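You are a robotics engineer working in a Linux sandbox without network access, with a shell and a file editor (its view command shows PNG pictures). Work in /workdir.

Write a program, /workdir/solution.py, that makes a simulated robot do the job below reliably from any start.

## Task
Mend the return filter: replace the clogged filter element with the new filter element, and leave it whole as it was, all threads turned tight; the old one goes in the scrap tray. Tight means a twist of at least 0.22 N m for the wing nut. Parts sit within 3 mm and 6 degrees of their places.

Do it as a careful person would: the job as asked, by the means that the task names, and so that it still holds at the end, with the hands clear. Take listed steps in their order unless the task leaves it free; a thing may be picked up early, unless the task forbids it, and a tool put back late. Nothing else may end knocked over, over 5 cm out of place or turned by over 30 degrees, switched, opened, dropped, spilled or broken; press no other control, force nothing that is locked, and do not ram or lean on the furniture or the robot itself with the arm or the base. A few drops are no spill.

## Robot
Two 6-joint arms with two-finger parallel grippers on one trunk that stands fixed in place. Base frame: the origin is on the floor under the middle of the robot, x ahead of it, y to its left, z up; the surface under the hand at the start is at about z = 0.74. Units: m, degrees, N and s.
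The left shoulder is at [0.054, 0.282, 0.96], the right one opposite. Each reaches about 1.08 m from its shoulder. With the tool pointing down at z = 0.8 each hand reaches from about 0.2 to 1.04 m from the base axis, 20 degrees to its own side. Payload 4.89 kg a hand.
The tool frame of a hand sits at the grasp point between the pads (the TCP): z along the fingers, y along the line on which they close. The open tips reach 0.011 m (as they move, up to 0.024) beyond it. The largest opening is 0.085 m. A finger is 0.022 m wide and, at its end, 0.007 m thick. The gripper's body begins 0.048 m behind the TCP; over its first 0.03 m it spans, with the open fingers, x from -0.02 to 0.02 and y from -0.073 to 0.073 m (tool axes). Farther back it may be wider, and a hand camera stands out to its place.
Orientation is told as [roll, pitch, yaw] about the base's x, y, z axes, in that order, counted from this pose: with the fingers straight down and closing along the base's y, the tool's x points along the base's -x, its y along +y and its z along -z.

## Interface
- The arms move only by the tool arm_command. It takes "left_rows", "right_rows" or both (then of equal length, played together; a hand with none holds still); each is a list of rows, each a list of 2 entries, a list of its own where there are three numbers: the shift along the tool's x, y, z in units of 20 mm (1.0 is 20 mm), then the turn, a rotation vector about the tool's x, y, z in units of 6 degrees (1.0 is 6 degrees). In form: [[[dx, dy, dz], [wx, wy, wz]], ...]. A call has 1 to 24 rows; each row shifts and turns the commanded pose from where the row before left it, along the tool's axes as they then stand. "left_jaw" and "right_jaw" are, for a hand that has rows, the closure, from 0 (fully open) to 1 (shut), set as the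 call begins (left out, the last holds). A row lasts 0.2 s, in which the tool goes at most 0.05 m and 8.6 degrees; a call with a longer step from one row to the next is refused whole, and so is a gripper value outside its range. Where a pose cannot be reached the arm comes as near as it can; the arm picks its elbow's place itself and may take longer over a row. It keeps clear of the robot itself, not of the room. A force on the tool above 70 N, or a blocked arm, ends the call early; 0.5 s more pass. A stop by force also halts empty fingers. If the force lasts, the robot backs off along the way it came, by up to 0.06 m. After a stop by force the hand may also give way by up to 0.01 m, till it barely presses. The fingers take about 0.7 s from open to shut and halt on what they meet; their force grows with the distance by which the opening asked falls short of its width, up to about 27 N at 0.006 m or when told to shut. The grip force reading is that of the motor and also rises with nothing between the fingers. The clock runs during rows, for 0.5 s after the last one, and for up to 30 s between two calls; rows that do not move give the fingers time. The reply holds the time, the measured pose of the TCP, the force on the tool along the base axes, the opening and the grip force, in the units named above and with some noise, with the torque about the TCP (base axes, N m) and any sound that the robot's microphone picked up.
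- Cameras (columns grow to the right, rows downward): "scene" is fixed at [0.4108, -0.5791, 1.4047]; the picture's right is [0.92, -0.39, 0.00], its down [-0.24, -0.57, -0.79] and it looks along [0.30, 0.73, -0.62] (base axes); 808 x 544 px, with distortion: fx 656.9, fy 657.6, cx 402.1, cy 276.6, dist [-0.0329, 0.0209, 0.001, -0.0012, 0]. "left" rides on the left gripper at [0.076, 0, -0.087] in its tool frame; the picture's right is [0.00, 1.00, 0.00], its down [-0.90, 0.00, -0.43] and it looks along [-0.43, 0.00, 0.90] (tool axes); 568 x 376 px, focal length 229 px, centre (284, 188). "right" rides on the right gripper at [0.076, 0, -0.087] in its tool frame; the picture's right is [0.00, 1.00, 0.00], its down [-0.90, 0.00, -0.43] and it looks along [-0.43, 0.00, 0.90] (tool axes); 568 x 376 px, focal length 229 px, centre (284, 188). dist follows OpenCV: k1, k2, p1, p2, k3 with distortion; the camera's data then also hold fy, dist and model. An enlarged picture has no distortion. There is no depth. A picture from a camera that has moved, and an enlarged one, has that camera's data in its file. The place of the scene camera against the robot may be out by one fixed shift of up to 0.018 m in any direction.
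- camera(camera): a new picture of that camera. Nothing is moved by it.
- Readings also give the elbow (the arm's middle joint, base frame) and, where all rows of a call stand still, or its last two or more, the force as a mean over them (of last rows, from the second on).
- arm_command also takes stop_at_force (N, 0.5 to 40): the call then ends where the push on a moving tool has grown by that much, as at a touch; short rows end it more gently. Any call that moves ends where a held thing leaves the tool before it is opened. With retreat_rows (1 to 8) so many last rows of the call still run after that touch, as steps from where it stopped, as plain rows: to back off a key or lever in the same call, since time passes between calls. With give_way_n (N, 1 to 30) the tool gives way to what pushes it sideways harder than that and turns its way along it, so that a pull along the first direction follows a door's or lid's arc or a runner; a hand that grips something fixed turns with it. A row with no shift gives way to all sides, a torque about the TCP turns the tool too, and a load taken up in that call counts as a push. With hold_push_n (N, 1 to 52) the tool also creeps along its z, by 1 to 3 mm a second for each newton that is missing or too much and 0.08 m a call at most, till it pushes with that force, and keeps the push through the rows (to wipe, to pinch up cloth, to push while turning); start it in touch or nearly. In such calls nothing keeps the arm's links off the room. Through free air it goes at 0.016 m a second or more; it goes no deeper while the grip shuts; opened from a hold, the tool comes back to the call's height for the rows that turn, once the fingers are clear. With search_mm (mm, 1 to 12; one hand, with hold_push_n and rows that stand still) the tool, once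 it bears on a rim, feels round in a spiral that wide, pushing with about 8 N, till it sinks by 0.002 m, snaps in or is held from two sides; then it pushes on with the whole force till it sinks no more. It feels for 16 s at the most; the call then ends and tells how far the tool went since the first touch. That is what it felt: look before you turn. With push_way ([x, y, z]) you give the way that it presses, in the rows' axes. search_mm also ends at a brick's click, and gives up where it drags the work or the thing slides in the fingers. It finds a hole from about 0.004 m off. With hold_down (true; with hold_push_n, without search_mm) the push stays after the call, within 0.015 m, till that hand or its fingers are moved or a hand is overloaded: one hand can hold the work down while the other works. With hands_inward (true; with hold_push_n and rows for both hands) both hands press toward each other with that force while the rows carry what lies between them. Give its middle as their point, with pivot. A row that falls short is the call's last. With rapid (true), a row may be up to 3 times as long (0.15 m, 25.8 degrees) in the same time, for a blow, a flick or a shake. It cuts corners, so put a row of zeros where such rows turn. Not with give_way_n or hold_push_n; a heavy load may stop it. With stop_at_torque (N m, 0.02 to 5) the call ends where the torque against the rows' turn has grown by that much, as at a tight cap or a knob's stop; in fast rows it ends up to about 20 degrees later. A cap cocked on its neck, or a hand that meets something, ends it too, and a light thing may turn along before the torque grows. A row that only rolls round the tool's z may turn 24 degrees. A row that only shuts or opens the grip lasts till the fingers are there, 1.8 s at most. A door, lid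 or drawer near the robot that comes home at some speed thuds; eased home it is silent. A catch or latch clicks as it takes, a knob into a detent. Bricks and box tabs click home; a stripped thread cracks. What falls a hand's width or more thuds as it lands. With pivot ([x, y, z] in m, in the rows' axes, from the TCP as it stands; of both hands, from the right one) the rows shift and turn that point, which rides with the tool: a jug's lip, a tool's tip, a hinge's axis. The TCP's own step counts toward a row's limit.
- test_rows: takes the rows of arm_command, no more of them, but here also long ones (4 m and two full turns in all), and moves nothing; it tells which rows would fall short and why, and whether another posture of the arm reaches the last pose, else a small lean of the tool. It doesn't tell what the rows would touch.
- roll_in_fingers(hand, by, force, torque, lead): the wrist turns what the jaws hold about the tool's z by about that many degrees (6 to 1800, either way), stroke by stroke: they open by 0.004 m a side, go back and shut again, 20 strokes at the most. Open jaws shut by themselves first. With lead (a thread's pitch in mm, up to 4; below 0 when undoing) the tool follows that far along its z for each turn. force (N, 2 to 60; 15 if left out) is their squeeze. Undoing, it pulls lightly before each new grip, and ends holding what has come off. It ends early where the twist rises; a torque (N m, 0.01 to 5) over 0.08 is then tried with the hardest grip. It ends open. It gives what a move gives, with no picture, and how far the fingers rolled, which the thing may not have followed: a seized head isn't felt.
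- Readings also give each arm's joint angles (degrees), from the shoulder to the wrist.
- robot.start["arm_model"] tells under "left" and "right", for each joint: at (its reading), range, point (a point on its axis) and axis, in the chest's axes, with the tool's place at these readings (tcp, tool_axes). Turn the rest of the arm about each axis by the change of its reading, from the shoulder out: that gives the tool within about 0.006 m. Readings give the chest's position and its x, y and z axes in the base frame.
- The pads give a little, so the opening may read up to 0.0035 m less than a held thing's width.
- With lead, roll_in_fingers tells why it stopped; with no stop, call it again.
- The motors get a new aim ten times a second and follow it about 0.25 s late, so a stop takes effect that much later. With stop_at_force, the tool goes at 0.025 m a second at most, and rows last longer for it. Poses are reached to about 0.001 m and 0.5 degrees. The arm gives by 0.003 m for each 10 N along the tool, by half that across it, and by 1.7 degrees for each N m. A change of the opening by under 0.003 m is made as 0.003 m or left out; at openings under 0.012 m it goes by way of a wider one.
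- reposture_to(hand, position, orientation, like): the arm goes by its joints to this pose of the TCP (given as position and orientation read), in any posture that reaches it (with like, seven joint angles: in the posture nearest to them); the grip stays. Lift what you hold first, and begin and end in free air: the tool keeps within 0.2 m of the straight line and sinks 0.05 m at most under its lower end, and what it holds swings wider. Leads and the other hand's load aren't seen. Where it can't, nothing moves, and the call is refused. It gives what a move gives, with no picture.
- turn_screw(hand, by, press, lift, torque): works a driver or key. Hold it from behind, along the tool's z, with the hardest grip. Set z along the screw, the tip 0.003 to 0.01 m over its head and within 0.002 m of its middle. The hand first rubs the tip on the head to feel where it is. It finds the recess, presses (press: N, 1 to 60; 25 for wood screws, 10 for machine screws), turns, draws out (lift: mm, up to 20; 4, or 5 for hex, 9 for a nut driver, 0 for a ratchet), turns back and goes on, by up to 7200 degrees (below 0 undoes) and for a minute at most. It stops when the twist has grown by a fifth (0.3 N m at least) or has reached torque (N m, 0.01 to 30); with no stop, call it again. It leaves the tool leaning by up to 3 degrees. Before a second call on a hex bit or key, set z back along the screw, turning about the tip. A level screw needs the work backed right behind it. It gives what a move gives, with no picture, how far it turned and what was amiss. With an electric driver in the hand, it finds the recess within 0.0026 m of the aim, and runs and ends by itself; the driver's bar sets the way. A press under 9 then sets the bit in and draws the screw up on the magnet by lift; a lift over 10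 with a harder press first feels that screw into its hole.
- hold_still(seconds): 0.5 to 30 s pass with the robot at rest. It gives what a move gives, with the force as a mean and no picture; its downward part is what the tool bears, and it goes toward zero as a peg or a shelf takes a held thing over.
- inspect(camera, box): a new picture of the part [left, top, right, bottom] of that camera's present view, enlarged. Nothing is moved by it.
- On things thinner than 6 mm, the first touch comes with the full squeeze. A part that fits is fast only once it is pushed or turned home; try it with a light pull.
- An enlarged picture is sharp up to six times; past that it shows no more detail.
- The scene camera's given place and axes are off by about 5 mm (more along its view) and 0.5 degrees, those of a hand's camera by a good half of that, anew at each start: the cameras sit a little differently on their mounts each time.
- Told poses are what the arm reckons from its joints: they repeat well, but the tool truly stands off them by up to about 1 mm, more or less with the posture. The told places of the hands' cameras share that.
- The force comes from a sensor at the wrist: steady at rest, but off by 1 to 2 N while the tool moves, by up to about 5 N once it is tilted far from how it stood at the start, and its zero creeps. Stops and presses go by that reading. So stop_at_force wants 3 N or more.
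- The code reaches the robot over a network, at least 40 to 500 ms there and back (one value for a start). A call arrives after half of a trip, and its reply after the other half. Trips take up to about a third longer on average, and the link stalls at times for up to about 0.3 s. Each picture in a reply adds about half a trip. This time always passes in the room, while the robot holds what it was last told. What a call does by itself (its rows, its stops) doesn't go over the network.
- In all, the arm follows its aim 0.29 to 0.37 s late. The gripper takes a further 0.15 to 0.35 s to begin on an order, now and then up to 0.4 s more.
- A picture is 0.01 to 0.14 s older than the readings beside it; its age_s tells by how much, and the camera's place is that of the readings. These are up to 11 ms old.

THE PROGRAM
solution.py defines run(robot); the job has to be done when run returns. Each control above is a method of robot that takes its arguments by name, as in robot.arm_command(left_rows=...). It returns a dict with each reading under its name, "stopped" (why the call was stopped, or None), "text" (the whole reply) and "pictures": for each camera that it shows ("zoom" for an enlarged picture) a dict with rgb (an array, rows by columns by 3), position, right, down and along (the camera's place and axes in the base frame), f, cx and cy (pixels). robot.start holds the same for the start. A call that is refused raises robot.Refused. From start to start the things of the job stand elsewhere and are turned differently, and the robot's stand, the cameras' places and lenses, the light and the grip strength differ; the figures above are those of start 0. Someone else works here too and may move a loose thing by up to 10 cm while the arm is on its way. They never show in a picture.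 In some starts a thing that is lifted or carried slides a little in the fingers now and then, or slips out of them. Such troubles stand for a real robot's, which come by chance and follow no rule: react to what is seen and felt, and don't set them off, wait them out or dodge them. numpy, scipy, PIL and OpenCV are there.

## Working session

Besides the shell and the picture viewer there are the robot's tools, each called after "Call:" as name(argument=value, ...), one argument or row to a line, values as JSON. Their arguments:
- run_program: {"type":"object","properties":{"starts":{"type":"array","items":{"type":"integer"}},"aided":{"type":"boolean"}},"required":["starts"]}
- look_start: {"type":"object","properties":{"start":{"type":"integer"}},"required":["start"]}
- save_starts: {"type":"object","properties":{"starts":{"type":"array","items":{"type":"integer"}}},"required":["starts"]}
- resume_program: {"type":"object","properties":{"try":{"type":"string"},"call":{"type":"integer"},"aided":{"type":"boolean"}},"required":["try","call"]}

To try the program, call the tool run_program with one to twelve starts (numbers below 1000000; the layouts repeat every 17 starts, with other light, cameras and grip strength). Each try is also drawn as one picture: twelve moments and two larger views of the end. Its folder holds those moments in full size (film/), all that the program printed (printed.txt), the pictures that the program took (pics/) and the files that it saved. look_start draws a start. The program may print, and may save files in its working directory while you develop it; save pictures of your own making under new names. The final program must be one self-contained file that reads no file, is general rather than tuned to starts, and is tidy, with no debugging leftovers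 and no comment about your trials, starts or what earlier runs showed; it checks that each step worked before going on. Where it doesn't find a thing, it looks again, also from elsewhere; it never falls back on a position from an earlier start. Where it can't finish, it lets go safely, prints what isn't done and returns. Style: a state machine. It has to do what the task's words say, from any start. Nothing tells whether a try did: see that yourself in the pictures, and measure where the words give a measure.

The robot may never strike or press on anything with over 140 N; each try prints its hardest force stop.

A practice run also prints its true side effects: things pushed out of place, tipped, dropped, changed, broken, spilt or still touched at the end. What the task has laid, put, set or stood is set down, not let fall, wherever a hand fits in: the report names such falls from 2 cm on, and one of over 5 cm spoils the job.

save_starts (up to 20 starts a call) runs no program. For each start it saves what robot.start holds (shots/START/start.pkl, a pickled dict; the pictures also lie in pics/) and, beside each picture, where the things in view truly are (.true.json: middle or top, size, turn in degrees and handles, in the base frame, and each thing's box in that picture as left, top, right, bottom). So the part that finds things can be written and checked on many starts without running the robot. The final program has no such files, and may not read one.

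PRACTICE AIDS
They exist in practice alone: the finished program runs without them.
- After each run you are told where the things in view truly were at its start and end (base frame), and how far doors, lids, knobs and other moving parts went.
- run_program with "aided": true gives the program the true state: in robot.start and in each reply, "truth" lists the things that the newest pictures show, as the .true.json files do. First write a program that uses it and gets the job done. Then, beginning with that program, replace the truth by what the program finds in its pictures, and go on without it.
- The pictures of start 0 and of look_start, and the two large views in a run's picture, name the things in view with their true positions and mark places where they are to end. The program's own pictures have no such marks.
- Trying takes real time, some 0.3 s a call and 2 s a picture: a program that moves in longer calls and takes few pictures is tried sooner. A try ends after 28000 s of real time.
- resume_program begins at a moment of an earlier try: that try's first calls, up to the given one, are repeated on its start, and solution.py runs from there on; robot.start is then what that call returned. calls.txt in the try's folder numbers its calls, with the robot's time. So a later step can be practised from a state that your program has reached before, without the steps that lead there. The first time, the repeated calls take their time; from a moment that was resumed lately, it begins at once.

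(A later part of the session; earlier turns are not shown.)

View /tmp/m.png

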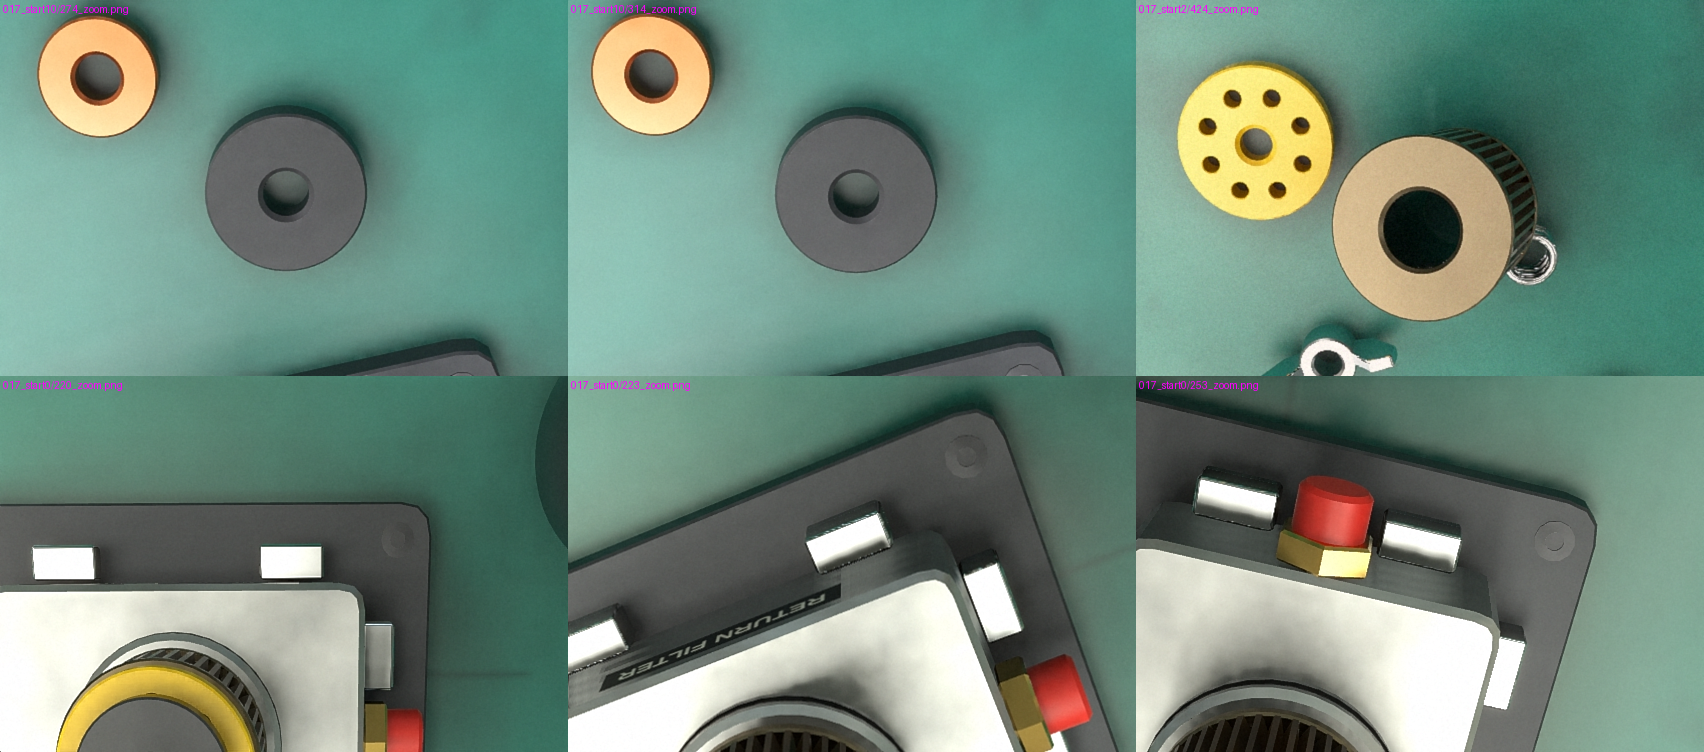

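```bash
cd /workdir && wc -l dev/core.py && sed -n 1,480p dev/core.py
```

```text
1370 dev/core.py
"""Mend the return filter.

The filter is a stack of round parts on an upright stud, held by a wing nut. The nearer arm
undoes the nut, lays the parts out on the table, puts the clogged element in the scrap tray
and builds the stack up again around the new one. The other arm helps with what is out of
reach. Parts are found in the hand cameras' pictures by their circular edges.

Lengths are in metres, angles in degrees and places in the base frame, unless noted.
"""

import math
from collections import namedtuple
from enum import Enum, auto

import cv2
import numpy as np
from scipy import ndimage, optimize, spatial
from scipy.spatial.transform import Rotation

# ---------------------------------------------------------------- the work

UP = np.array([0.0, 0.0, 1.0])
TABLE = 0.74
STUD_TIP = TABLE + 0.141
HEAD_TOP = TABLE + 0.045
TRAVEL = STUD_TIP + 0.047     # at this level nothing is in the way of an empty hand
LOOKOUT = TABLE + 0.305       # at this one it passes over the leaflet too
TRAY_FLOOR = TABLE + 0.004
TRAY_RIM = TABLE + 0.035
PITCH = 0.00125               # of the stud's thread
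THREAD = 0.008                # how far the nut runs from its seat till it is off
TIGHT = 0.32                  # N m: well over what is asked, well under what strips
BARE = 0.035                  # radius of bare table that a part is laid out on

# width: between the pads; girth and height: over all; face: height of the top face over the
# part's foot; seat: height of the foot over the table when the part is in place; grip: height
# of the fingertips over the foot; rings: circular edges as (radius, depth under the face, half
# that shows), in millimetres.
Part = namedtuple("Part", "name width girth height face seat grip rings")
ALL, NEAR, FAR = 0, 1, -1
OLD = Part("clogged filter element", 0.0446, 0.0446, 0.044, 0.044, 0.045, 0.029,
           ((21.88, 0, ALL), (22.3, 0.45, NEAR), (10.45, 0, ALL), (9.4, 1, FAR)))
NEW = OLD._replace(name="new filter element")
BYPASS = Part("bypass disc", 0.0422, 0.0422, 0.008, 0.008, 0.089, 0.0015,
              ((20.55, 0, ALL), (21.05, 0.5, NEAR), (5.65, 0, ALL), (4.4, 1.2, FAR)))
MAGNET = Part("magnet ring", 0.032, 0.032, 0.008, 0.008, 0.097, 0.0015,
              ((15.55, 0, ALL), (16, 0.5, NEAR), (5.6, 0, ALL), (4.5, 1.1, FAR)))
SPRING = Part("element spring", 0.018, 0.018, 0.012, 0.012, 0.105, 0.0015,
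              ((7.7, 1.5, ALL), (6.1, 1.5, ALL), (7.6, 10.5, NEAR)))
HOUSING = Part("filter housing", 0.0588, 0.0588, 0.085, 0.085, 0.038, 0.053,
               ((28.1, 1.15, ALL), (4.47, 0, ALL)))
COLLAR = Part("sealing collar", 0.0228, 0.0228, 0.007, 0.007, 0.123, 0.0015,
              ((11.05, 0, ALL), (11.5, 0.45, NEAR), (5.15, 0, ALL), (4.35, 0.8, FAR)))
NUT = Part("wing nut", 0.017, 0.042, 0.019, 0.011, 0.130, 0.003,
           ((8.05, 0, ALL), (8.5, 0.5, NEAR), (5.03, 0, ALL), (4.2, 0.8, FAR)))
OVER_ELEMENT = [BYPASS, MAGNET, SPRING, HOUSING, COLLAR, NUT]
PARTS = {part.name: part for part in [OLD, NEW] + OVER_ELEMENT}
STUD_RINGS = ((2.72, 0, ALL), (3.6, 0.9, NEAR))
FILTER_RINGS = ((2.72, 0, ALL), (5.03, 0, ALL), (8.05, 0, ALL), (11.05, 11, NEAR),
                (28.1, 19.15, ALL))
# One wing's upper edge, from the hub out and back, in millimetres from the hub's face.
WING = ((8, 1.7, 0.7), (13, 1.7, 8), (19.6, 1.7, 8),
        (19.6, -1.7, 8), (13, -1.7, 8), (8, -1.7, 0.7))
# The parts that can lie on their side: the hoops round each and the line of its flank, both as
# (radius, depth under the face), and how far round from the front that line shows.
ELEMENT_SIDE = (((22.3, 0.3), (22.3, 3), (22.3, 41), (22.3, 43.7)), ((22.1, 3), (22.1, 41)),
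                (90, 24, 11))
SIDES = {
    OLD: ELEMENT_SIDE,
    NEW: ELEMENT_SIDE,
    SPRING: (((7, 0.5), (7, 3), (7, 6), (7, 9), (7, 11.5)), ((8, 1), (8, 11)), (90,)),
    HOUSING: (((28.1, 1), (29.5, 25.5), (29.5, 34), (29.4, 85)), ((29.6, 4), (29.6, 84)), (90,)),
    NUT: (((8.5, 0.2), (8.5, 10.8)),
          ((8, 9.5), (13.3, 7.5), (20.3, -1.5), (19.3, -8), (12.7, -8), (8, 0)), (90,)),
}
# The rings on the underside of those that aren't the same both ways up.
UNDERSIDES = {HOUSING: ((29.5, 0, ALL), (27.2, 0, ALL), (25.8, 1, ALL)), NUT: NUT.rings}


class Setback(Exception):
    """A step went wrong, and is to be tried again from a safe state."""


class Impasse(Setback):
    """A step went wrong, and trying again won't help."""


def at_level(point, z):
    return np.array([point[0], point[1], z])


def apart(a, b):
    """Distance in the horizontal plane."""
    return np.linalg.norm(np.asarray(a)[..., :2] - np.asarray(b)[..., :2], axis=-1)


def heading(way):
    return math.degrees(math.atan2(way[1], way[0]))


def turned(axis, degrees):
    return Rotation.from_rotvec(np.multiply(axis, math.radians(degrees))).as_matrix()


def circle(count):
    """Level unit vectors, evenly all round."""
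    angle = np.linspace(0, 2 * math.pi, count, endpoint=False)
    return np.column_stack([np.cos(angle), np.sin(angle), np.zeros(count)])


def half_turn_near(angle, wanted):
    """The angle, give or take half turns, that lies nearest to the wanted one."""
    return wanted + (angle - wanted + 90) % 180 - 90


# ---------------------------------------------------------------- seeing

Fit = namedtuple("Fit", "centre score")
Pose = namedtuple("Pose", "middle axis score")
GOOD_FIT = 0.45
GOOD_POSE, SURE_POSE = 0.42, 0.62
FACE_WEIGHT = 0.7                                 # a face shows more clearly than a side
UNSURE_DEPTH = np.arange(-0.016, 0.0161, 0.002)   # before a camera's mount is known


def camera_axes(picture):
    return np.column_stack([picture[key] for key in ("right", "down", "along")])


class View:
    """A picture with its camera's pose, corrected by the error of the camera's mount."""

    def __init__(self, picture, mount):
        axes = camera_axes(picture)
        self.picture = picture
        self.place = picture["position"] + axes @ mount[:3]
        self.axes = axes @ Rotation.from_rotvec(mount[3:]).as_matrix()

    def pixels(self, points):
        local = (points - self.place) @ self.axes
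        slopes = local[..., :2] / np.maximum(local[..., 2:], 1e-3)
        return self.picture["f"] * slopes + (self.picture["cx"], self.picture["cy"])

    def on_level(self, points, z):
        """Where the lines of sight through these points cross a level."""
        rays = points - self.place
        return self.place + rays * (z - self.place[2]) / rays[..., 2:]


class Plan:
    """A square around a point, redrawn from a view so that its level is true to scale."""

    def __init__(self, view, centre, half, cell=None):
        self.view, self.centre = view, centre
        pixel = (centre - view.place) @ view.axes[:, 2] / view.picture["f"]
        self.cell = cell or max(pixel, half / 350)
        self.middle = int(half / self.cell)
        self.points = self.point(np.moveaxis(np.indices((2 * self.middle + 1,) * 2), 0, -1))
        rgb = view.picture["rgb"]
        pixels = (view.pixels(self.points) - 0.5).astype(np.float32)
        self.rgb = cv2.remap(rgb, pixels, None, cv2.INTER_CUBIC,
                             borderMode=cv2.BORDER_REPLICATE).astype(np.float32)
        self.seen = np.all((pixels >= 0) & (pixels <= np.array(rgb.shape[1::-1]) - 1), axis=-1)

    def point(self, index):
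        flat = (np.asarray(index) - self.middle) * self.cell
        return self.centre + flat @ np.eye(2, 3)

    def index(self, points):
        flat = (self.view.on_level(points, self.centre[2]) - self.centre)[..., :2]
        return flat / self.cell + self.middle


class Edges:
    """The edges in a plan, kept by doubled angle so that it's no matter which side is lighter.

    An outline is a pair of arrays: points, and the ways that it runs there. Its score is
    the share of it that lies along edges.
    """

    def __init__(self, plan, tolerance):
        self.plan = plan
        smooth = cv2.GaussianBlur(plan.rgb, (0, 0), 1.0)
        slopes = [cv2.Sobel(smooth, cv2.CV_32F, *order) for order in ((1, 0), (0, 1))]
        channel = np.argmax(np.hypot(*slopes), axis=-1)[..., None]
        dy, dx = (8 * np.take_along_axis(slope, channel, -1)[..., 0] for slope in slopes)
        grain = 16 + (np.median(np.hypot(dy, dx)[plan.seen]) if plan.seen.any() else 0)
        thin = cv2.Canny(dy.astype(np.int16), dx.astype(np.int16), 1.6 * grain, 3 * grain,
                         L2gradient=True)
        field = -self.doubled(np.dstack([dx, dy])) * ((thin > 0) & plan.seen)[..., None]
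        blur = max(1.0, tolerance / plan.cell)
        self.field = cv2.GaussianBlur(field, (0, 0), blur) * blur * math.sqrt(2 * math.pi)

    @staticmethod
    def doubled(ways):
        angle = 2 * np.arctan2(ways[..., 1], ways[..., 0])
        return np.stack([np.cos(angle), np.sin(angle)], axis=-1)

    def trace(self, points, ways):
        """An outline as it shows in the plan: its indices and doubled ways."""
        index = self.plan.index(points)
        return index, self.doubled(self.plan.index(points + 1e-4 * ways) - index)

    def score(self, points, ways):
        index, wanted = self.trace(points, ways)
        return sum(ndimage.map_coordinates(self.field[..., k], index.T, order=1) @ wanted[:, k]
                   for k in (0, 1)) / len(points)

    def scores(self, points, ways, centre, span):
        """The score of an outline, shifted from its centre to each cell within a span."""
        home = self.plan.index(centre)
        index, wanted = self.trace(centre + points, ways)
        cells = np.rint(index - home).astype(int)
        reach = np.abs(cells).max()
        kernel = np.zeros((2 * reach + 1, 2 * reach + 1, 2), np.float32)
        np.add.at(kernel, tuple((cells + reach).T), wanted / len(points))
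        scores = sum(cv2.filter2D(self.field[..., k], -1, kernel[..., k],
                                  borderType=cv2.BORDER_CONSTANT) for k in (0, 1))
        scores[apart(self.plan.points, self.plan.point(home)) > span] = -1
        return scores


def ring_outline(rings, to_camera):
    points, ways = [], []
    for radius, depth, half in rings:
        out = circle(int(20 * radius))
        out = out[half * (out @ to_camera) >= 0]
        points.append((radius * out - depth * UP) / 1000)
        ways.append(np.cross(UP, out))
    return np.concatenate(points), np.concatenate(ways)


def line_outline(*lines):
    """The outline along lines that are given by their corners, in millimetres."""
    pieces = [np.linspace(a, b, 2 + int(math.dist(a, b) / 0.7)) / 1000
              for corners in lines for a, b in zip(corners, corners[1:])]
    ways = np.concatenate([np.diff(piece, axis=0) for piece in pieces])
    points = np.concatenate([piece[:-1] for piece in pieces]) + ways / 2
    return points, ways / np.linalg.norm(ways, axis=1, keepdims=True)


def side_outline(part, to_camera):
    hoops, flank, flank_angles = SIDES[part]

    def point(radius, depth, angle):
        angle = math.radians(angle + heading(to_camera))
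        return radius * math.cos(angle), radius * math.sin(angle), -depth

    return line_outline(*([point(*hoop, angle) for angle in range(-65, 66, 13)] for hoop in hoops),
                        *([point(*corner, side * angle) for corner in flank]
                          for angle in flank_angles for side in (1, -1)))


def ring_size(rings):
    return max(radius + 0.7 * depth for radius, depth, _ in rings) / 1000


def fit_rings(view, rings, guess, span, drops=(0.0,)):
    """Find a face near a guess. With several drops under that, its height is free."""
    plan = Plan(view, guess, ring_size(rings) + span + 1.3 * np.abs(drops).max() + 0.003)
    edges = Edges(plan, 0.00015)
    points, ways = ring_outline(rings, view.place - guess)
    best, start = -math.inf, guess
    for drop in drops:
        scores = edges.scores(points, ways, guess - drop * UP, span)
        if scores.max() > best:
            best = scores.max()
            peak = plan.point(np.unravel_index(scores.argmax(), scores.shape))
            start = view.on_level(peak, guess[2] - drop)
    sight = (start - view.place) / (start - view.place)[2]
    moves = plan.cell * np.array([(1, 0, 0), (0, 1, 0), 5 * sight][:2 + (len(drops) > 1)])
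    result = optimize.minimize(
        lambda steps: -edges.score(start + steps @ moves + points, ways), np.zeros(len(moves)),
        method="Nelder-Mead", options={"xatol": 0.05, "fatol": 1e-4,
                                       "initial_simplex": np.eye(len(moves) + 1, len(moves), -1)})
    return Fit(start + result.x @ moves, -result.fun)


def likely_places(view, rings, around, span):
    """A few places on a level where a face's outer edge may be, the likeliest first."""
    depth = max(rings)[1] / 1000
    rings = [(radius, 0, ALL) for radius, deep, half in rings
             if half == ALL and abs(deep / 1000 - depth) < 0.002]
    around = around - depth * UP
    plan = Plan(view, around, span + ring_size(rings), min(0.001, span / 250))
    scores = Edges(plan, 1.2 * plan.cell).scores(*ring_outline(rings, UP), around, span)
    places = []
    while len(places) < 4 and scores.max() > 0.35:
        place = plan.point(np.unravel_index(scores.argmax(), scores.shape))
        scores[apart(plan.points, place) < 0.015] = -1
        places.append(place + depth * UP)
    return places


def postures(part, to_camera, highest):
    """The ways a part may rest: its middle's level, its axis, and its outline around that."""
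    face = (part.face - part.height / 2) * UP
    points, ways = ring_outline(part.rings, to_camera)
    for foot in np.arange(TABLE, highest + 0.001, 0.003):
        yield foot + part.height / 2, UP, points + face, ways
    if part in UNDERSIDES:
        points, ways = ring_outline(UNDERSIDES[part], to_camera)
        yield TABLE + part.height / 2, -UP, points + part.height / 2 * UP, ways
    if part in SIDES:
        for angle in range(0, 360 if part in UNDERSIDES else 180, 5):
            turn = turned(UP, angle) @ turned((0, 1, 0), 90)
            points, ways = side_outline(part, turn.T @ (UP if part is NUT else to_camera))
            axis = at_level(turn[:, 2], 0)
            yield TABLE + part.width / 2, axis, (points + face) @ turn.T, ways @ turn.T


def pose_window(view, part, track, span):
    """The middle and radius of what a view has to show of a part within a span of a track."""
    ends = view.on_level(track, track[0, 2])
    size = math.hypot(part.height, part.girth) / 2
    return ends.mean(axis=0), apart(*ends) / 2 + span + 1.4 * size + 0.003


def fit_pose(view, part, track, span, taken):
    """The likeliest pose of a part whose middle is near a track.

    The track runs from where the middle is if the part stands on the table to where it is
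    if the part stands as high as it may. Taken room is given as upright cylinders.
    """
    tolerance = 0.0004 + part.girth / 120
    plan = Plan(view, *pose_window(view, part, track, span), 0.6 * tolerance)
    edges, low, way = Edges(plan, tolerance), track[0], track[1] - track[0]
    best = Pose(low, UP, 0.0)
    for z, axis, points, ways in postures(part, view.place - low, TABLE + way[2]):
        scores = edges.scores(points, ways, low + way * (z - low[2]) / way[2], span)
        cells = np.argwhere(scores > best.score)
        middles = view.on_level(plan.point(cells), z)
        solid = taken[taken[:, 3] > z - part.height / 2]
        free = (apart(middles[:, None], solid) > solid[:, 2]).all(axis=1)
        scores = scores[tuple(cells.T)] * free * (FACE_WEIGHT if axis[2] else 1)
        if scores.max(initial=0) > best.score:
            best = Pose(middles[scores.argmax()], axis, scores.max())
    return best


def wing_angle(view, face):
    """The heading of the wings of the nut that has this face; None if they don't show."""
    edges = Edges(Plan(view, face + 0.008 * UP, 0.028), 0.0004)
    points, ways = line_outline(WING)
    turns = [turned(UP, angle).T for angle in range(360)]
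    scores = np.array([edges.score(face + points @ turn, ways @ turn) for turn in turns])
    scores = ndimage.gaussian_filter1d(scores[:180] + scores[180:], 1.5, mode="wrap") / 2
    return float(scores.argmax()) if scores.max() > 0.25 else None


def find_tray(view, around, span):
    """The middle of the red tray's floor; None if it doesn't show."""
    plan = Plan(view, at_level(around, TRAY_RIM), span, 0.002)
    r, g, b = np.moveaxis(plan.rgb, -1, 0)
    red = plan.seen & (r > 1.5 * np.maximum(g, b) + 10) & (g - b < 0.25 * (r - b))
    labels, count = ndimage.label(ndimage.binary_opening(red))
    if not count:
        return None
    cells = np.argwhere(labels == 1 + np.bincount(labels.ravel())[1:].argmax())
    middle, sides, _ = cv2.minAreaRect(cells.astype(np.float32))
    if not 0.095 < min(sides) * plan.cell <= max(sides) * plan.cell < 0.155:
        return None
    return at_level(plan.point(middle), TRAY_FLOOR)


def bare_table(plan):
    """Which cells of a plan show the green table top with no sharp edge on it."""
    shade = np.log(cv2.GaussianBlur(plan.rgb, (0, 0), 0.003 / plan.cell) + 20)
    slope = np.hypot(*np.gradient(shade, plan.cell, axis=(0, 1))).max(axis=-1)
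    r, g, b = np.moveaxis(cv2.GaussianBlur(shade, (0, 0), 0.02 / plan.cell), -1, 0)
    return plan.seen & (slope < 30) & (g + b - 2 * r > -0.05)


def open_spots(views):
    """The spots of the table that one of the views shows with bare table all round."""
    plans = [Plan(view, np.array([0.7, 0.0, TABLE]), 0.6, 0.002) for view in views]
    room = np.max([ndimage.distance_transform_edt(np.pad(bare_table(plan), 1))[1:-1, 1:-1]
                   for plan in plans], axis=0) * plans[0].cell
    labels, _ = ndimage.label(room > BARE)
    table = labels == 1 + np.bincount(labels.ravel(), minlength=2)[1:].argmax()
    return plans[0].points[::5, ::5][table[::5, ::5]]


def odd_places(view, spots, things):
    """Where a view shows something small on the table, other than the known things."""
    plan = Plan(view, at_level(view.place, TABLE), 0.5, 0.002)
    hull, known = np.zeros((2, *plan.seen.shape), np.uint8)

    def cover(mask, points):
        cv2.fillConvexPoly(mask, cv2.convexHull(plan.index(points)[:, ::-1].astype(np.int32)), 1)

    cover(hull, spots)
    for x, y, radius, top in things:
        cover(known, np.concatenate([(x, y, z) + (radius + 0.01) * circle(16)
                                     for z in (TABLE, top)]))
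    table = ndimage.distance_transform_edt(1 - hull) * plan.cell < BARE - 0.005
    above_fingers = view.pixels(plan.points)[..., 1] < 1.08 * view.picture["cy"]
    odd = plan.seen & above_fingers & table & (known == 0) & ~bare_table(plan)
    labels, count = ndimage.label(ndimage.binary_closing(odd, iterations=2))
    blobs = [np.argwhere(labels == label + 1) for label in range(count)]
    return [plan.point(blob.mean(axis=0)) for blob in blobs
            if 0.01 < math.sqrt(len(blob)) * plan.cell < 0.15]


def solve_mount(sightings, level):
    """The error of a camera's mount that makes its sightings of one point agree.

    Returns that error, the point, and how far the sightings still miss it sideways.
    """
    def misses(values):
        for view, centre in sightings:
            true = View(view.picture, values[:6])
            sight = true.axes @ view.axes.T @ (centre - view.place)
            miss = true.place + sight - at_level(values[6:], level)
            sight /= np.linalg.norm(sight)
            yield miss - (miss @ sight) * sight, miss @ sight

    def weighted(values):
        terms = [np.append(across / 0.00015, along / 0.0005) for across, along in misses(values)]
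        return np.concatenate(terms + [values[:3] / 0.005, values[3:6] / math.radians(0.25)])

    start = np.append(np.zeros(6), sightings[0][1][:2])
    values = optimize.least_squares(weighted, start, x_scale=1e-3).x
    worst = max(np.linalg.norm(across) for across, _ in misses(values))
    return values[:6], at_level(values[6:], level), worst


# ---------------------------------------------------------------- moving

FULL_OPENING = 0.085
CAMERA = np.array([0.0763, 0.0, -0.0865])   # in the tool's frame
STILL = [[0, 0, 0], [0, 0, 0]]
ACROSS = 0.27                               # how far a hand may go to the other one's side


def tool_axes(yaw, lean=0.0):
    """The tool pointing down, then leaned about its closing line with the camera upmost."""
    return turned(UP, yaw) @ np.diag([-1.0, 1.0, -1.0]) @ turned((0, 1, 0), lean)


def turn_between(axes, other):
    return Rotation.from_matrix(axes.T @ other).as_rotvec(degrees=True)


def finger_length(opening):
    """How far the fingertips stand beyond the TCP at an opening."""
    return math.sqrt(0.0575 ** 2 - (opening / 2 - 0.0055) ** 2) - 0.033


def reach_at(z):
    """How far from its base an arm can hold the tool upright at this height."""
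    return math.hypot(math.sqrt(0.817 ** 2 - (z - 0.718) ** 2) + 0.1, 0.127) - 0.002


class Hand:
    """One arm with its gripper and camera."""

    def __init__(self, robot, side):
        self.robot, self.side = robot, side
        self.base = np.array(robot.start["arm_model"][side]["point"][0][:2])
        self.outward = np.sign(self.base[1])
        self.note(robot.start)
        self.aim = self.position              # where the arm would stand but for its play
        self.yaw, self.lean = self.read("orientation")[2], 0.0
        self.load = None                      # the loose part in the fingers
        self.held = None                      # that part's foot, in the tool's frame
        self.sighted = None                   # where its face showed then, in the tool's frame
        picture = robot.start["pictures"][side]
        self.lens = self.axes.T @ camera_axes(picture)
        self.bias = picture["position"] - self.position - self.axes @ CAMERA
        self.mount, self.calibrated = np.zeros(6), False
        self.first_view = self.view(picture)

    def note(self, reply):
        self.reply = reply
        self.position = self.read("position")
        turn = Rotation.from_euler("xyz", self.read("orientation"), degrees=True)
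        self.axes = turn.as_matrix() @ tool_axes(0)

    def read(self, name):
```

```bash
cd /workdir && sed -n 480,930p dev/core.py
```

```text
    def read(self, name):
        return np.array(self.reply[f"{self.side}_{name}"], float)

    @property
    def hold(self):
        """From the TCP to the load's foot."""
        return self.axes @ self.held

    def spare_reach(self, point):
        return min(reach_at(point[2]) - apart(point, self.base), ACROSS + self.outward * point[1])

    def within_reach(self, point):
        point = point - (0, self.outward * min(0.0, ACROSS + self.outward * point[1]), 0)
        short = min(0.0, self.spare_reach(point))
        return point + short * at_level(point[:2] - self.base, 0) / apart(point, self.base)

    def nearest_yaw(self, yaw):
        """That yaw, give or take whole turns, as nearly as the wrist can roll to it here."""
        middle = self.yaw - self.outward * self.read("joint angles")[-1]
        return middle + np.clip((yaw - middle + 180) % 360 - 180, -168, 168)

    def aim_here(self):
        """Take the measured pose for the aim, as the arm does after a stop."""
        self.aim = self.position
        if np.linalg.norm(turn_between(tool_axes(self.yaw, self.lean), self.axes)) > 0.6:
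            self.yaw += (heading(self.axes[:, 1]) - self.yaw + 90) % 360 - 180
            self.lean = math.degrees(math.asin(self.axes[2, 0])) if self.lean else 0.0

    def command(self, rows, jaw=None, **stops):
        """Play rows. True if one of the stops ended them."""
        orders = {f"{self.side}_rows": rows}
        if jaw is not None:
            orders[f"{self.side}_jaw"] = jaw
        self.note(self.robot.arm_command(**orders, **stops))
        stopped = self.reply["stopped"]
        if stopped:
            self.aim_here()
        if self.load and not self.holds(self.load):
            raise Setback(f"the {self.load.name} slipped out")
        if stopped and not stops:
            raise Setback(f"the {self.side} arm was {stopped}")
        return bool(stopped)

    def move(self, target, yaw=None, lean=None, step=0.035, turn_step=22.5, **stops):
        """Go straight to a point, keeping within reach. True if a stop ended the move."""
        start = np.append(self.aim, (self.yaw, self.lean))
        end = np.append(target, (self.yaw if yaw is None else yaw,
                                 self.lean if lean is None else lean))
        length, turn = np.linalg.norm((end - start)[:3]), np.linalg.norm((end - start)[3:])
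        if length > 0.005 or start[4] or end[4]:
            turn_step = min(turn_step, 8.0)
        poses = np.linspace(start, end, 1 + math.ceil(max(1, length / step, turn / turn_step)))
        path = [self.aim] + [self.within_reach(pose[:3]) for pose in poses[1:]]
        tools = [tool_axes(*pose[3:]) for pose in poses]
        askew = turn_between(self.axes, tools[0])
        if turn or length < 0.02 or stops or np.linalg.norm(askew) < 0.4:
            askew = np.zeros(3)
        count = len(poses) - 1
        rows = [[(tools[i].T @ (path[i + 1] - path[i]) / 0.02).tolist(),
                 ((turn_between(tools[i], tools[i + 1]) + askew / count) / 6).tolist()]
                for i in range(count)]
        for first in range(0, count, 24):
            last = min(first + 24, count)
            self.aim, (self.yaw, self.lean) = path[last], poses[last, 3:]
            if self.command(rows[first:last], **stops):
                return True
        miss = self.position - self.aim
        self.aim = self.aim + min(1.0, 0.25 + 2 * length + 1e5 * miss @ miss) * miss
        return False

    def settle(self, target):
        """Go to a point nearby, and correct for the arm's play."""
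        for _ in range(5):
            self.aim = self.position
            self.move(target)
            if apart(self.position, target) < 0.0004:
                return

    def lift(self, height, **options):
        return self.move(self.aim + height * UP, **options)

    def lower_to_touch(self, z, step):
        """Go straight down to a level at most. True if something stopped the tool."""
        touched = math.inf
        while self.lift(z - self.aim[2], step=step, stop_at_force=4):
            if self.position[2] < z + 0.0062 or touched - self.position[2] < 0.001:
                return True
            touched = self.position[2]
        return False

    def open(self, opening):
        self.load = None
        self.command([STILL], jaw=max(0.0, 1 - opening / FULL_OPENING))

    def close(self):
        self.command([STILL], jaw=1.0)

    def holds(self, part):
        return self.read("opening") > part.width / 2 - 0.002

    def feel(self):
        """The mean force on the tool and the torque about the upright, at rest."""
        self.command([STILL] * 4)
        return self.read("ft_force"), self.read("ft_torque")[2]

    def view(self, picture):
        """A picture as a view. It also tells the tool's pose afresh."""
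        picture = dict(picture, position=picture["position"] - self.bias)
        self.axes = camera_axes(picture) @ self.lens.T
        self.position = picture["position"] - self.axes @ CAMERA
        return View(picture, self.mount)

    def picture(self):
        return self.view(self.robot.camera(camera=self.side)["pictures"][self.side])

    def outlook(self):
        """The view that the camera has now, without a new picture."""
        right, down, along = (self.axes @ self.lens).T
        return View(dict(self.first_view.picture, right=right, down=down, along=along,
                         position=self.position + self.axes @ CAMERA), self.mount)

    def zoom(self, point, radius):
        """An enlarged view of what lies within a radius of a point."""
        pixels = self.outlook().pixels(point + radius * circle(16))
        frame = np.array(self.first_view.picture["rgb"].shape[1::-1])
        size = frame * np.clip((np.ptp(pixels, axis=0) / frame).max(), 1 / 6, 1)
        corner = np.clip((pixels.min(axis=0) + pixels.max(axis=0) - size) / 2, 0, frame - size)
        box = [int(value) for value in np.append(corner, corner + size)]
        return self.view(self.robot.inspect(camera=self.side, box=box)["pictures"]["zoom"])

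    def see(self, rings, face, span, drops=None):
        """Look for a face near where it is expected: the view and the best fit."""
        if drops is None:
            drops = (0.0,) if self.calibrated else UNSURE_DEPTH
        slack = span + 0.4 * np.ptp(drops) + 0.002
        view = self.zoom(face - np.mean(drops) * UP, ring_size(rings) + slack)
        return view, fit_rings(view, rings, face, span, drops)


# ---------------------------------------------------------------- the job

class State(Enum):
    SURVEY = auto()
    ALIGN = auto()
    UNDO = auto()
    STRIP = auto()
    SCRAP = auto()
    BUILD = auto()
    TIGHTEN = auto()
    CHECK = auto()
    RECOVER = auto()
    SEARCH = auto()
    RESCUE = auto()
    DONE = auto()


MOST_SETBACKS = 20
SURVEY_POINTS = ((0.72, 0.22), (0.55, 0.25), (0.78, 0.4), (0.78, 0.15), (0.6, 0.5))
VANTAGES = ((0.07, 0, 0), (-0.07, 0, 0.1), (0, 0.14, 0.06), (0, -0.14, 0.06), (-0.2, 0, 0.1))
# From where a part went missing: the places to look from, and the patches to look into.
LOOKOUTS = ((-0.17, 0, 0), (0, 0.25, 0), (0, -0.25, 0), (-0.17, 0.3, 0), (-0.17, -0.3, 0),
            (0.15, 0, 0), (0, 0.55, 0), (0, -0.55, 0), (0.04, 0.04, 0))
PATCH = 0.05
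PATCHES = np.vstack([np.zeros(3), math.sqrt(3) * PATCH * circle(6)])
# The gripper as discs in the tool's plane: x, y, radius, and height over the TCP.
GRIPPER = ((0, 0.05, 0.02, 0.02), (0, -0.05, 0.02, 0.02), (0, 0.055, 0.025, 0.045),
           (0, -0.055, 0.025, 0.045), (0, 0, 0.045, 0.07), (0.076, 0, 0.035, 0.06))
# Where a bore is tried on the stud, in the tool's plane, in millimetres from where it should go.
TRIES = ((0, 0), (0, 0), (1.3, 0), (-1.3, 0), (0, 1.3), (0, -1.3), (2.5, 0), (-2.5, 0))


class Job:
    """The state machine, and what it knows about where the parts are."""

    def __init__(self, robot):
        self.robot = robot
        self.hands = [Hand(robot, "left"), Hand(robot, "right")]
        self.main = None                  # the hand that works on the filter
        self.busy = None                  # the hand that is out over the table
        self.stud = None                  # its tip
        self.stud_fresh = False           # whether it was seen since it was last touched
        self.tray = None
        self.spots = None                 # where parts may be laid out
        self.stack = [OLD] + OVER_ELEMENT  # what is on the stud, from the bottom up
        self.loose = {}                   # the foot of each part off the stud, as last known
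        self.missing = None               # a loose part whose place is in doubt
        self.fallen = None                # its pose, if it was found in a bad one
        self.misses = 0                   # how often the fingers have missed it in that pose
        self.scrapped = self.tight = False

    def run(self):
        steps = {State.SURVEY: self.survey, State.ALIGN: self.align, State.UNDO: self.undo,
                 State.STRIP: self.strip, State.SCRAP: self.scrap, State.BUILD: self.build,
                 State.TIGHTEN: self.tighten, State.CHECK: self.check,
                 State.RECOVER: self.recover, State.SEARCH: self.search,
                 State.RESCUE: self.rescue}
        state, setbacks = State.SURVEY, 0
        while state is not State.DONE:
            try:
                setbacks += state in (State.RECOVER, State.RESCUE)
                if setbacks > MOST_SETBACKS:
                    raise Impasse("too much has gone wrong")
                state = steps[state]() or self.next_state()
            except (Setback, self.robot.Refused) as setback:
                print(f"{state.name}: {setback}")
                if isinstance(setback, Impasse):
                    self.give_up()
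                    return
                state = State.RECOVER
        print("The filter is mended, and the clogged element is in the scrap tray.")

    def next_state(self):
        if self.main is None:
            return State.SURVEY
        if not self.main.calibrated:
            return State.ALIGN
        if self.missing:
            return State.SEARCH
        if OLD in self.stack:
            return State.UNDO if NUT in self.stack else State.STRIP
        if not self.scrapped:
            return State.SCRAP
        if NUT not in self.stack:
            return State.BUILD
        return State.CHECK if self.tight else State.TIGHTEN

    # ------------------------------------------------------------ states

    def survey(self):
        """Find the filter, the new element, the tray and room on the table."""
        views = [hand.first_view for hand in self.hands]
        middle = np.array([0.75, 0.0])
        filters, elements, trays = [], [], []
        for x, y in SURVEY_POINTS:
            for hand in self.hands:
                self.busy = hand
                hand.move(np.array([x, y * hand.outward, 1.1]), yaw=0)
                view = hand.picture()
                views.append(view)
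                filters += self.scan(hand, view, FILTER_RINGS, at_level(middle, STUD_TIP))
                elements += self.scan(hand, view, NEW.rings, at_level(middle, TABLE + NEW.face))
                tray = find_tray(view, middle, 0.55)
                if tray is not None:
                    trays.append((apart(tray, view.place), tray))
            if filters and elements and trays:
                break
        else:
            raise Setback("the filter, the new element or the tray is not to be seen")
        self.stud = at_level(max(filters, key=lambda fit: fit.score).centre, STUD_TIP)
        self.loose[NEW] = at_level(max(elements, key=lambda fit: fit.score).centre, TABLE)
        self.tray = min(trays, key=lambda entry: entry[0])[1]
        self.spots = open_spots(views)
        self.main = max(self.hands, key=lambda hand: hand.spare_reach(self.stud))
        self.busy = self.other(self.main)

    def align(self):
        """Learn how the main hand's camera sits, and with that where the stud is."""
        self.stud = self.calibrate(self.use(self.main), FILTER_RINGS, self.stud)
        self.stud_fresh = True

    def undo(self):
        """Run the wing nut off by half turns, and lay it out."""
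        hand = self.use(self.main)
        spot = self.choose_spot(hand, NUT, 90, self.stud)
        foot = self.come_to_nut(hand)
        for _ in range(20):
            self.grip_nut(hand, foot, -50)
            foot = self.turn_nut(hand, foot, max(90.0, hand.yaw + 45))
            if foot[2] > TABLE + NUT.seat + THREAD - 0.0012 and not self.nut_on_thread(hand):
                self.lift_off(hand, hand.position - (NUT.grip + finger_length(NUT.width)) * UP)
                hand.lift(0, yaw=90)
                self.set_down(hand, spot)
                return
        raise Setback("the wing nut doesn't come off")

    def strip(self):
        """Take the top part off the stud, and lay it out unless it is the old element."""
        hand, part = self.use(self.main), self.stack[-1]
        self.rise(hand)
        hand.open(part.width + 0.02)
        if part is OLD:
            self.find_tray(hand)
        else:
            spot = self.choose_spot(hand, part, 0, self.stud)
        self.find_stud(hand)
        foot = at_level(self.stud, TABLE + part.seat)
        _, fit = hand.see(part.rings, foot + part.face * UP, 0.003)
        if fit.score > GOOD_FIT and part is not SPRING:
            foot = at_level(fit.centre, foot[2])
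        self.grasp(hand, part, foot)
        self.lift_off(hand, foot)
        if part is not OLD:
            self.set_down(hand, spot)

    def scrap(self):
        """Stand the old element in the tray."""
        hand = self.main
        if hand.spare_reach(self.tray + 0.1 * UP) < 0.015:
            hand = max(self.hands, key=lambda hand: hand.spare_reach(self.tray))
        self.fetch(hand, OLD)
        for _ in range(3):
            self.carry(hand, self.tray)
            tray = find_tray(hand.picture(), self.tray, 0.2)
            if tray is None or apart(tray, self.tray) < 0.02:
                break
            self.tray = tray
        self.set_down(hand, self.tray)
        self.find_tray(hand)
        self.locate(hand, OLD)
        self.missing, self.scrapped = None, apart(self.loose[OLD], self.tray) < 0.045
        if not self.scrapped:
            raise Setback("the old element isn't in the tray")

    def build(self):
        """Put the next part on the stud."""
        hand, part = self.main, ([NEW] + OVER_ELEMENT)[len(self.stack)]
        if not self.stud_fresh:
            self.find_stud(self.use(hand))
        self.fetch(hand, part)
        self.carry(hand, self.stud)
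        if part is NUT:
            self.start_nut(hand)
            return
        self.thread(hand, TABLE + part.seat)
        hand.open(part.width + 0.02)
        self.stack.append(part)
        self.find_stud(hand)

    def tighten(self):
        """Run the wing nut down by half turns, and pull it tight."""
        hand = self.use(self.main)
        foot = self.come_to_nut(hand)
        _, idle = hand.feel()
        for _ in range(22):
            self.grip_nut(hand, foot, 50)
            nearly = foot[2] < TABLE + NUT.seat + 0.002
            end = min(-90.0, hand.yaw - 45)
            foot = self.turn_nut(hand, foot, end, turn_step=10 if nearly else 22.5,
                                 stop_at_torque=0.12)
            if hand.reply["stopped"] or hand.read("ft_torque")[2] - idle > 0.12:
                self.tight = self.pull_tight(hand, idle)
                if self.tight:
                    hand.open(NUT.girth + 0.013)
                    return
        raise Setback("the wing nut doesn't get tight")

    def check(self):
        """See that the filter stands as it did and the old element is in the tray."""
        hand = self.use(self.main)
        self.travel(hand, self.stud)
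        _, fit = hand.see(FILTER_RINGS, self.stud, 0.004)
        if fit.score < GOOD_FIT:
            self.tight = False
            raise Setback("the filter doesn't look as it did")
        self.retire(hand)
        return State.DONE

    def recover(self):
        """Get the hand empty and clear. What it held is to be looked for."""
        hand = self.busy
        hand.note(self.robot.hold_still(seconds=2))
        hand.aim_here()
        part, self.stud_fresh = hand.load, False
        if part:
            self.missing = PARTS[part.name]
            self.loose[self.missing] = at_level(hand.position, TABLE)
        if part and hand.holds(part):
            self.set_down(hand, self.choose_spot(hand, part, hand.yaw, hand.position))
        else:
            hand.open(part.width + 0.02 if part else max(0.055, hand.read("opening") + 0.015))
            self.rise(hand)

    def search(self):
        """Find the missing part, and see whether it stands free and upright."""
        hand, part = self.use(self.main), self.missing
        last = self.loose[part]
        for lookout in (last, self.stud, *(last + LOOKOUTS)):
            pose = self.look_round(hand, part, lookout)
            if pose:
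                break
        else:
            raise Impasse(f"the {part.name} is nowhere to be seen")
        self.loose[part] = at_level(pose.middle, TABLE)
        over_seat = pose.middle[2] - part.height / 2 - TABLE - part.seat
        if apart(pose.middle, self.stud) < 0.003 and (part is NUT or abs(over_seat) < 0.008):
            del self.loose[part]
            self.stack.append(part)
            self.missing = None
            return None if part is NUT else State.STRIP
        if pose.axis[2] < 0.5 or self.top_near(part, pose.middle, part.girth / 2) > TABLE:
            self.fallen = pose
            return State.RESCUE
        self.missing = None
        return None

    def rescue(self):
        """Take the fallen part to a free spot, and there turn its top up by a quarter turn."""
        part, (middle, axis, _) = self.missing, self.fallen
        hand = self.use(self.hand_for(middle, self.main))
        shape = part._replace(face=part.height)
        if axis[2]:
            foot = middle - part.height / 2 * UP
            yaws = self.grip_yaws(self.main, part, foot) if hand is self.main else [0]
            grips = [(foot, yaw) for yaw in yaws]
        else:
            shape = part._replace(width=part.girth, girth=max(part.girth, part.height),
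                                  face=part.width, grip=max(0.001, part.width / 2 - 0.007))
            self.travel(hand, middle, yaw=0)
            grips = [(at_level(middle + 0.005 * top, TABLE), hand.nearest_yaw(heading(-top)))
                     for top in (axis, -axis)]
        grips.sort(key=lambda grip: -min(0.003, self.clearance(*grip, shape)))
        foot, yaw = grips[3 * self.misses % len(grips)]
        self.misses += 1
        self.grope(hand, shape, foot, yaw)
        self.misses = 0
        if axis[2] > 0:
            self.set_down(hand, self.choose_spot(hand, shape, yaw, foot))
        else:
            self.tip_up(hand, 90 - 0.55 * math.degrees(math.atan2(part.width, part.height)))

    def give_up(self):
        """Set down what is held, get the hands clear and say what is left to do."""
        for hand in self.hands:
            try:
                if hand.load:
                    hand.load = None
                    hand.lower_to_touch(TABLE + 0.02, 0.003)
                hand.open(min(FULL_OPENING, max(0.055, hand.read("opening") + 0.015)))
                self.retire(hand)
            except (Setback, self.robot.Refused) as setback:
                print(f"The {hand.side} hand could not be got clear: {setback}")
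        if not self.scrapped:
            print("Not done: the clogged filter element isn't in the scrap tray.")
        for part in [NEW] + OVER_ELEMENT:
            if part not in self.stack:
                print(f"Not done: the {part.name} isn't in its place.")
        if not self.tight:
            print("Not done: the wing nut hasn't been tightened.")

    # ------------------------------------------------------------ getting about

    def other(self, hand):
        return self.hands[1 - self.hands.index(hand)]

    def hand_for(self, point, wanted):
        """The wanted hand, unless the other one reaches a point on the table better."""
        other, point = self.other(wanted), at_level(point, TABLE + 0.07)
        return wanted if wanted.spare_reach(point) > min(0.01, other.spare_reach(point)) else other

    def use(self, hand):
        if self.busy is not hand:
```

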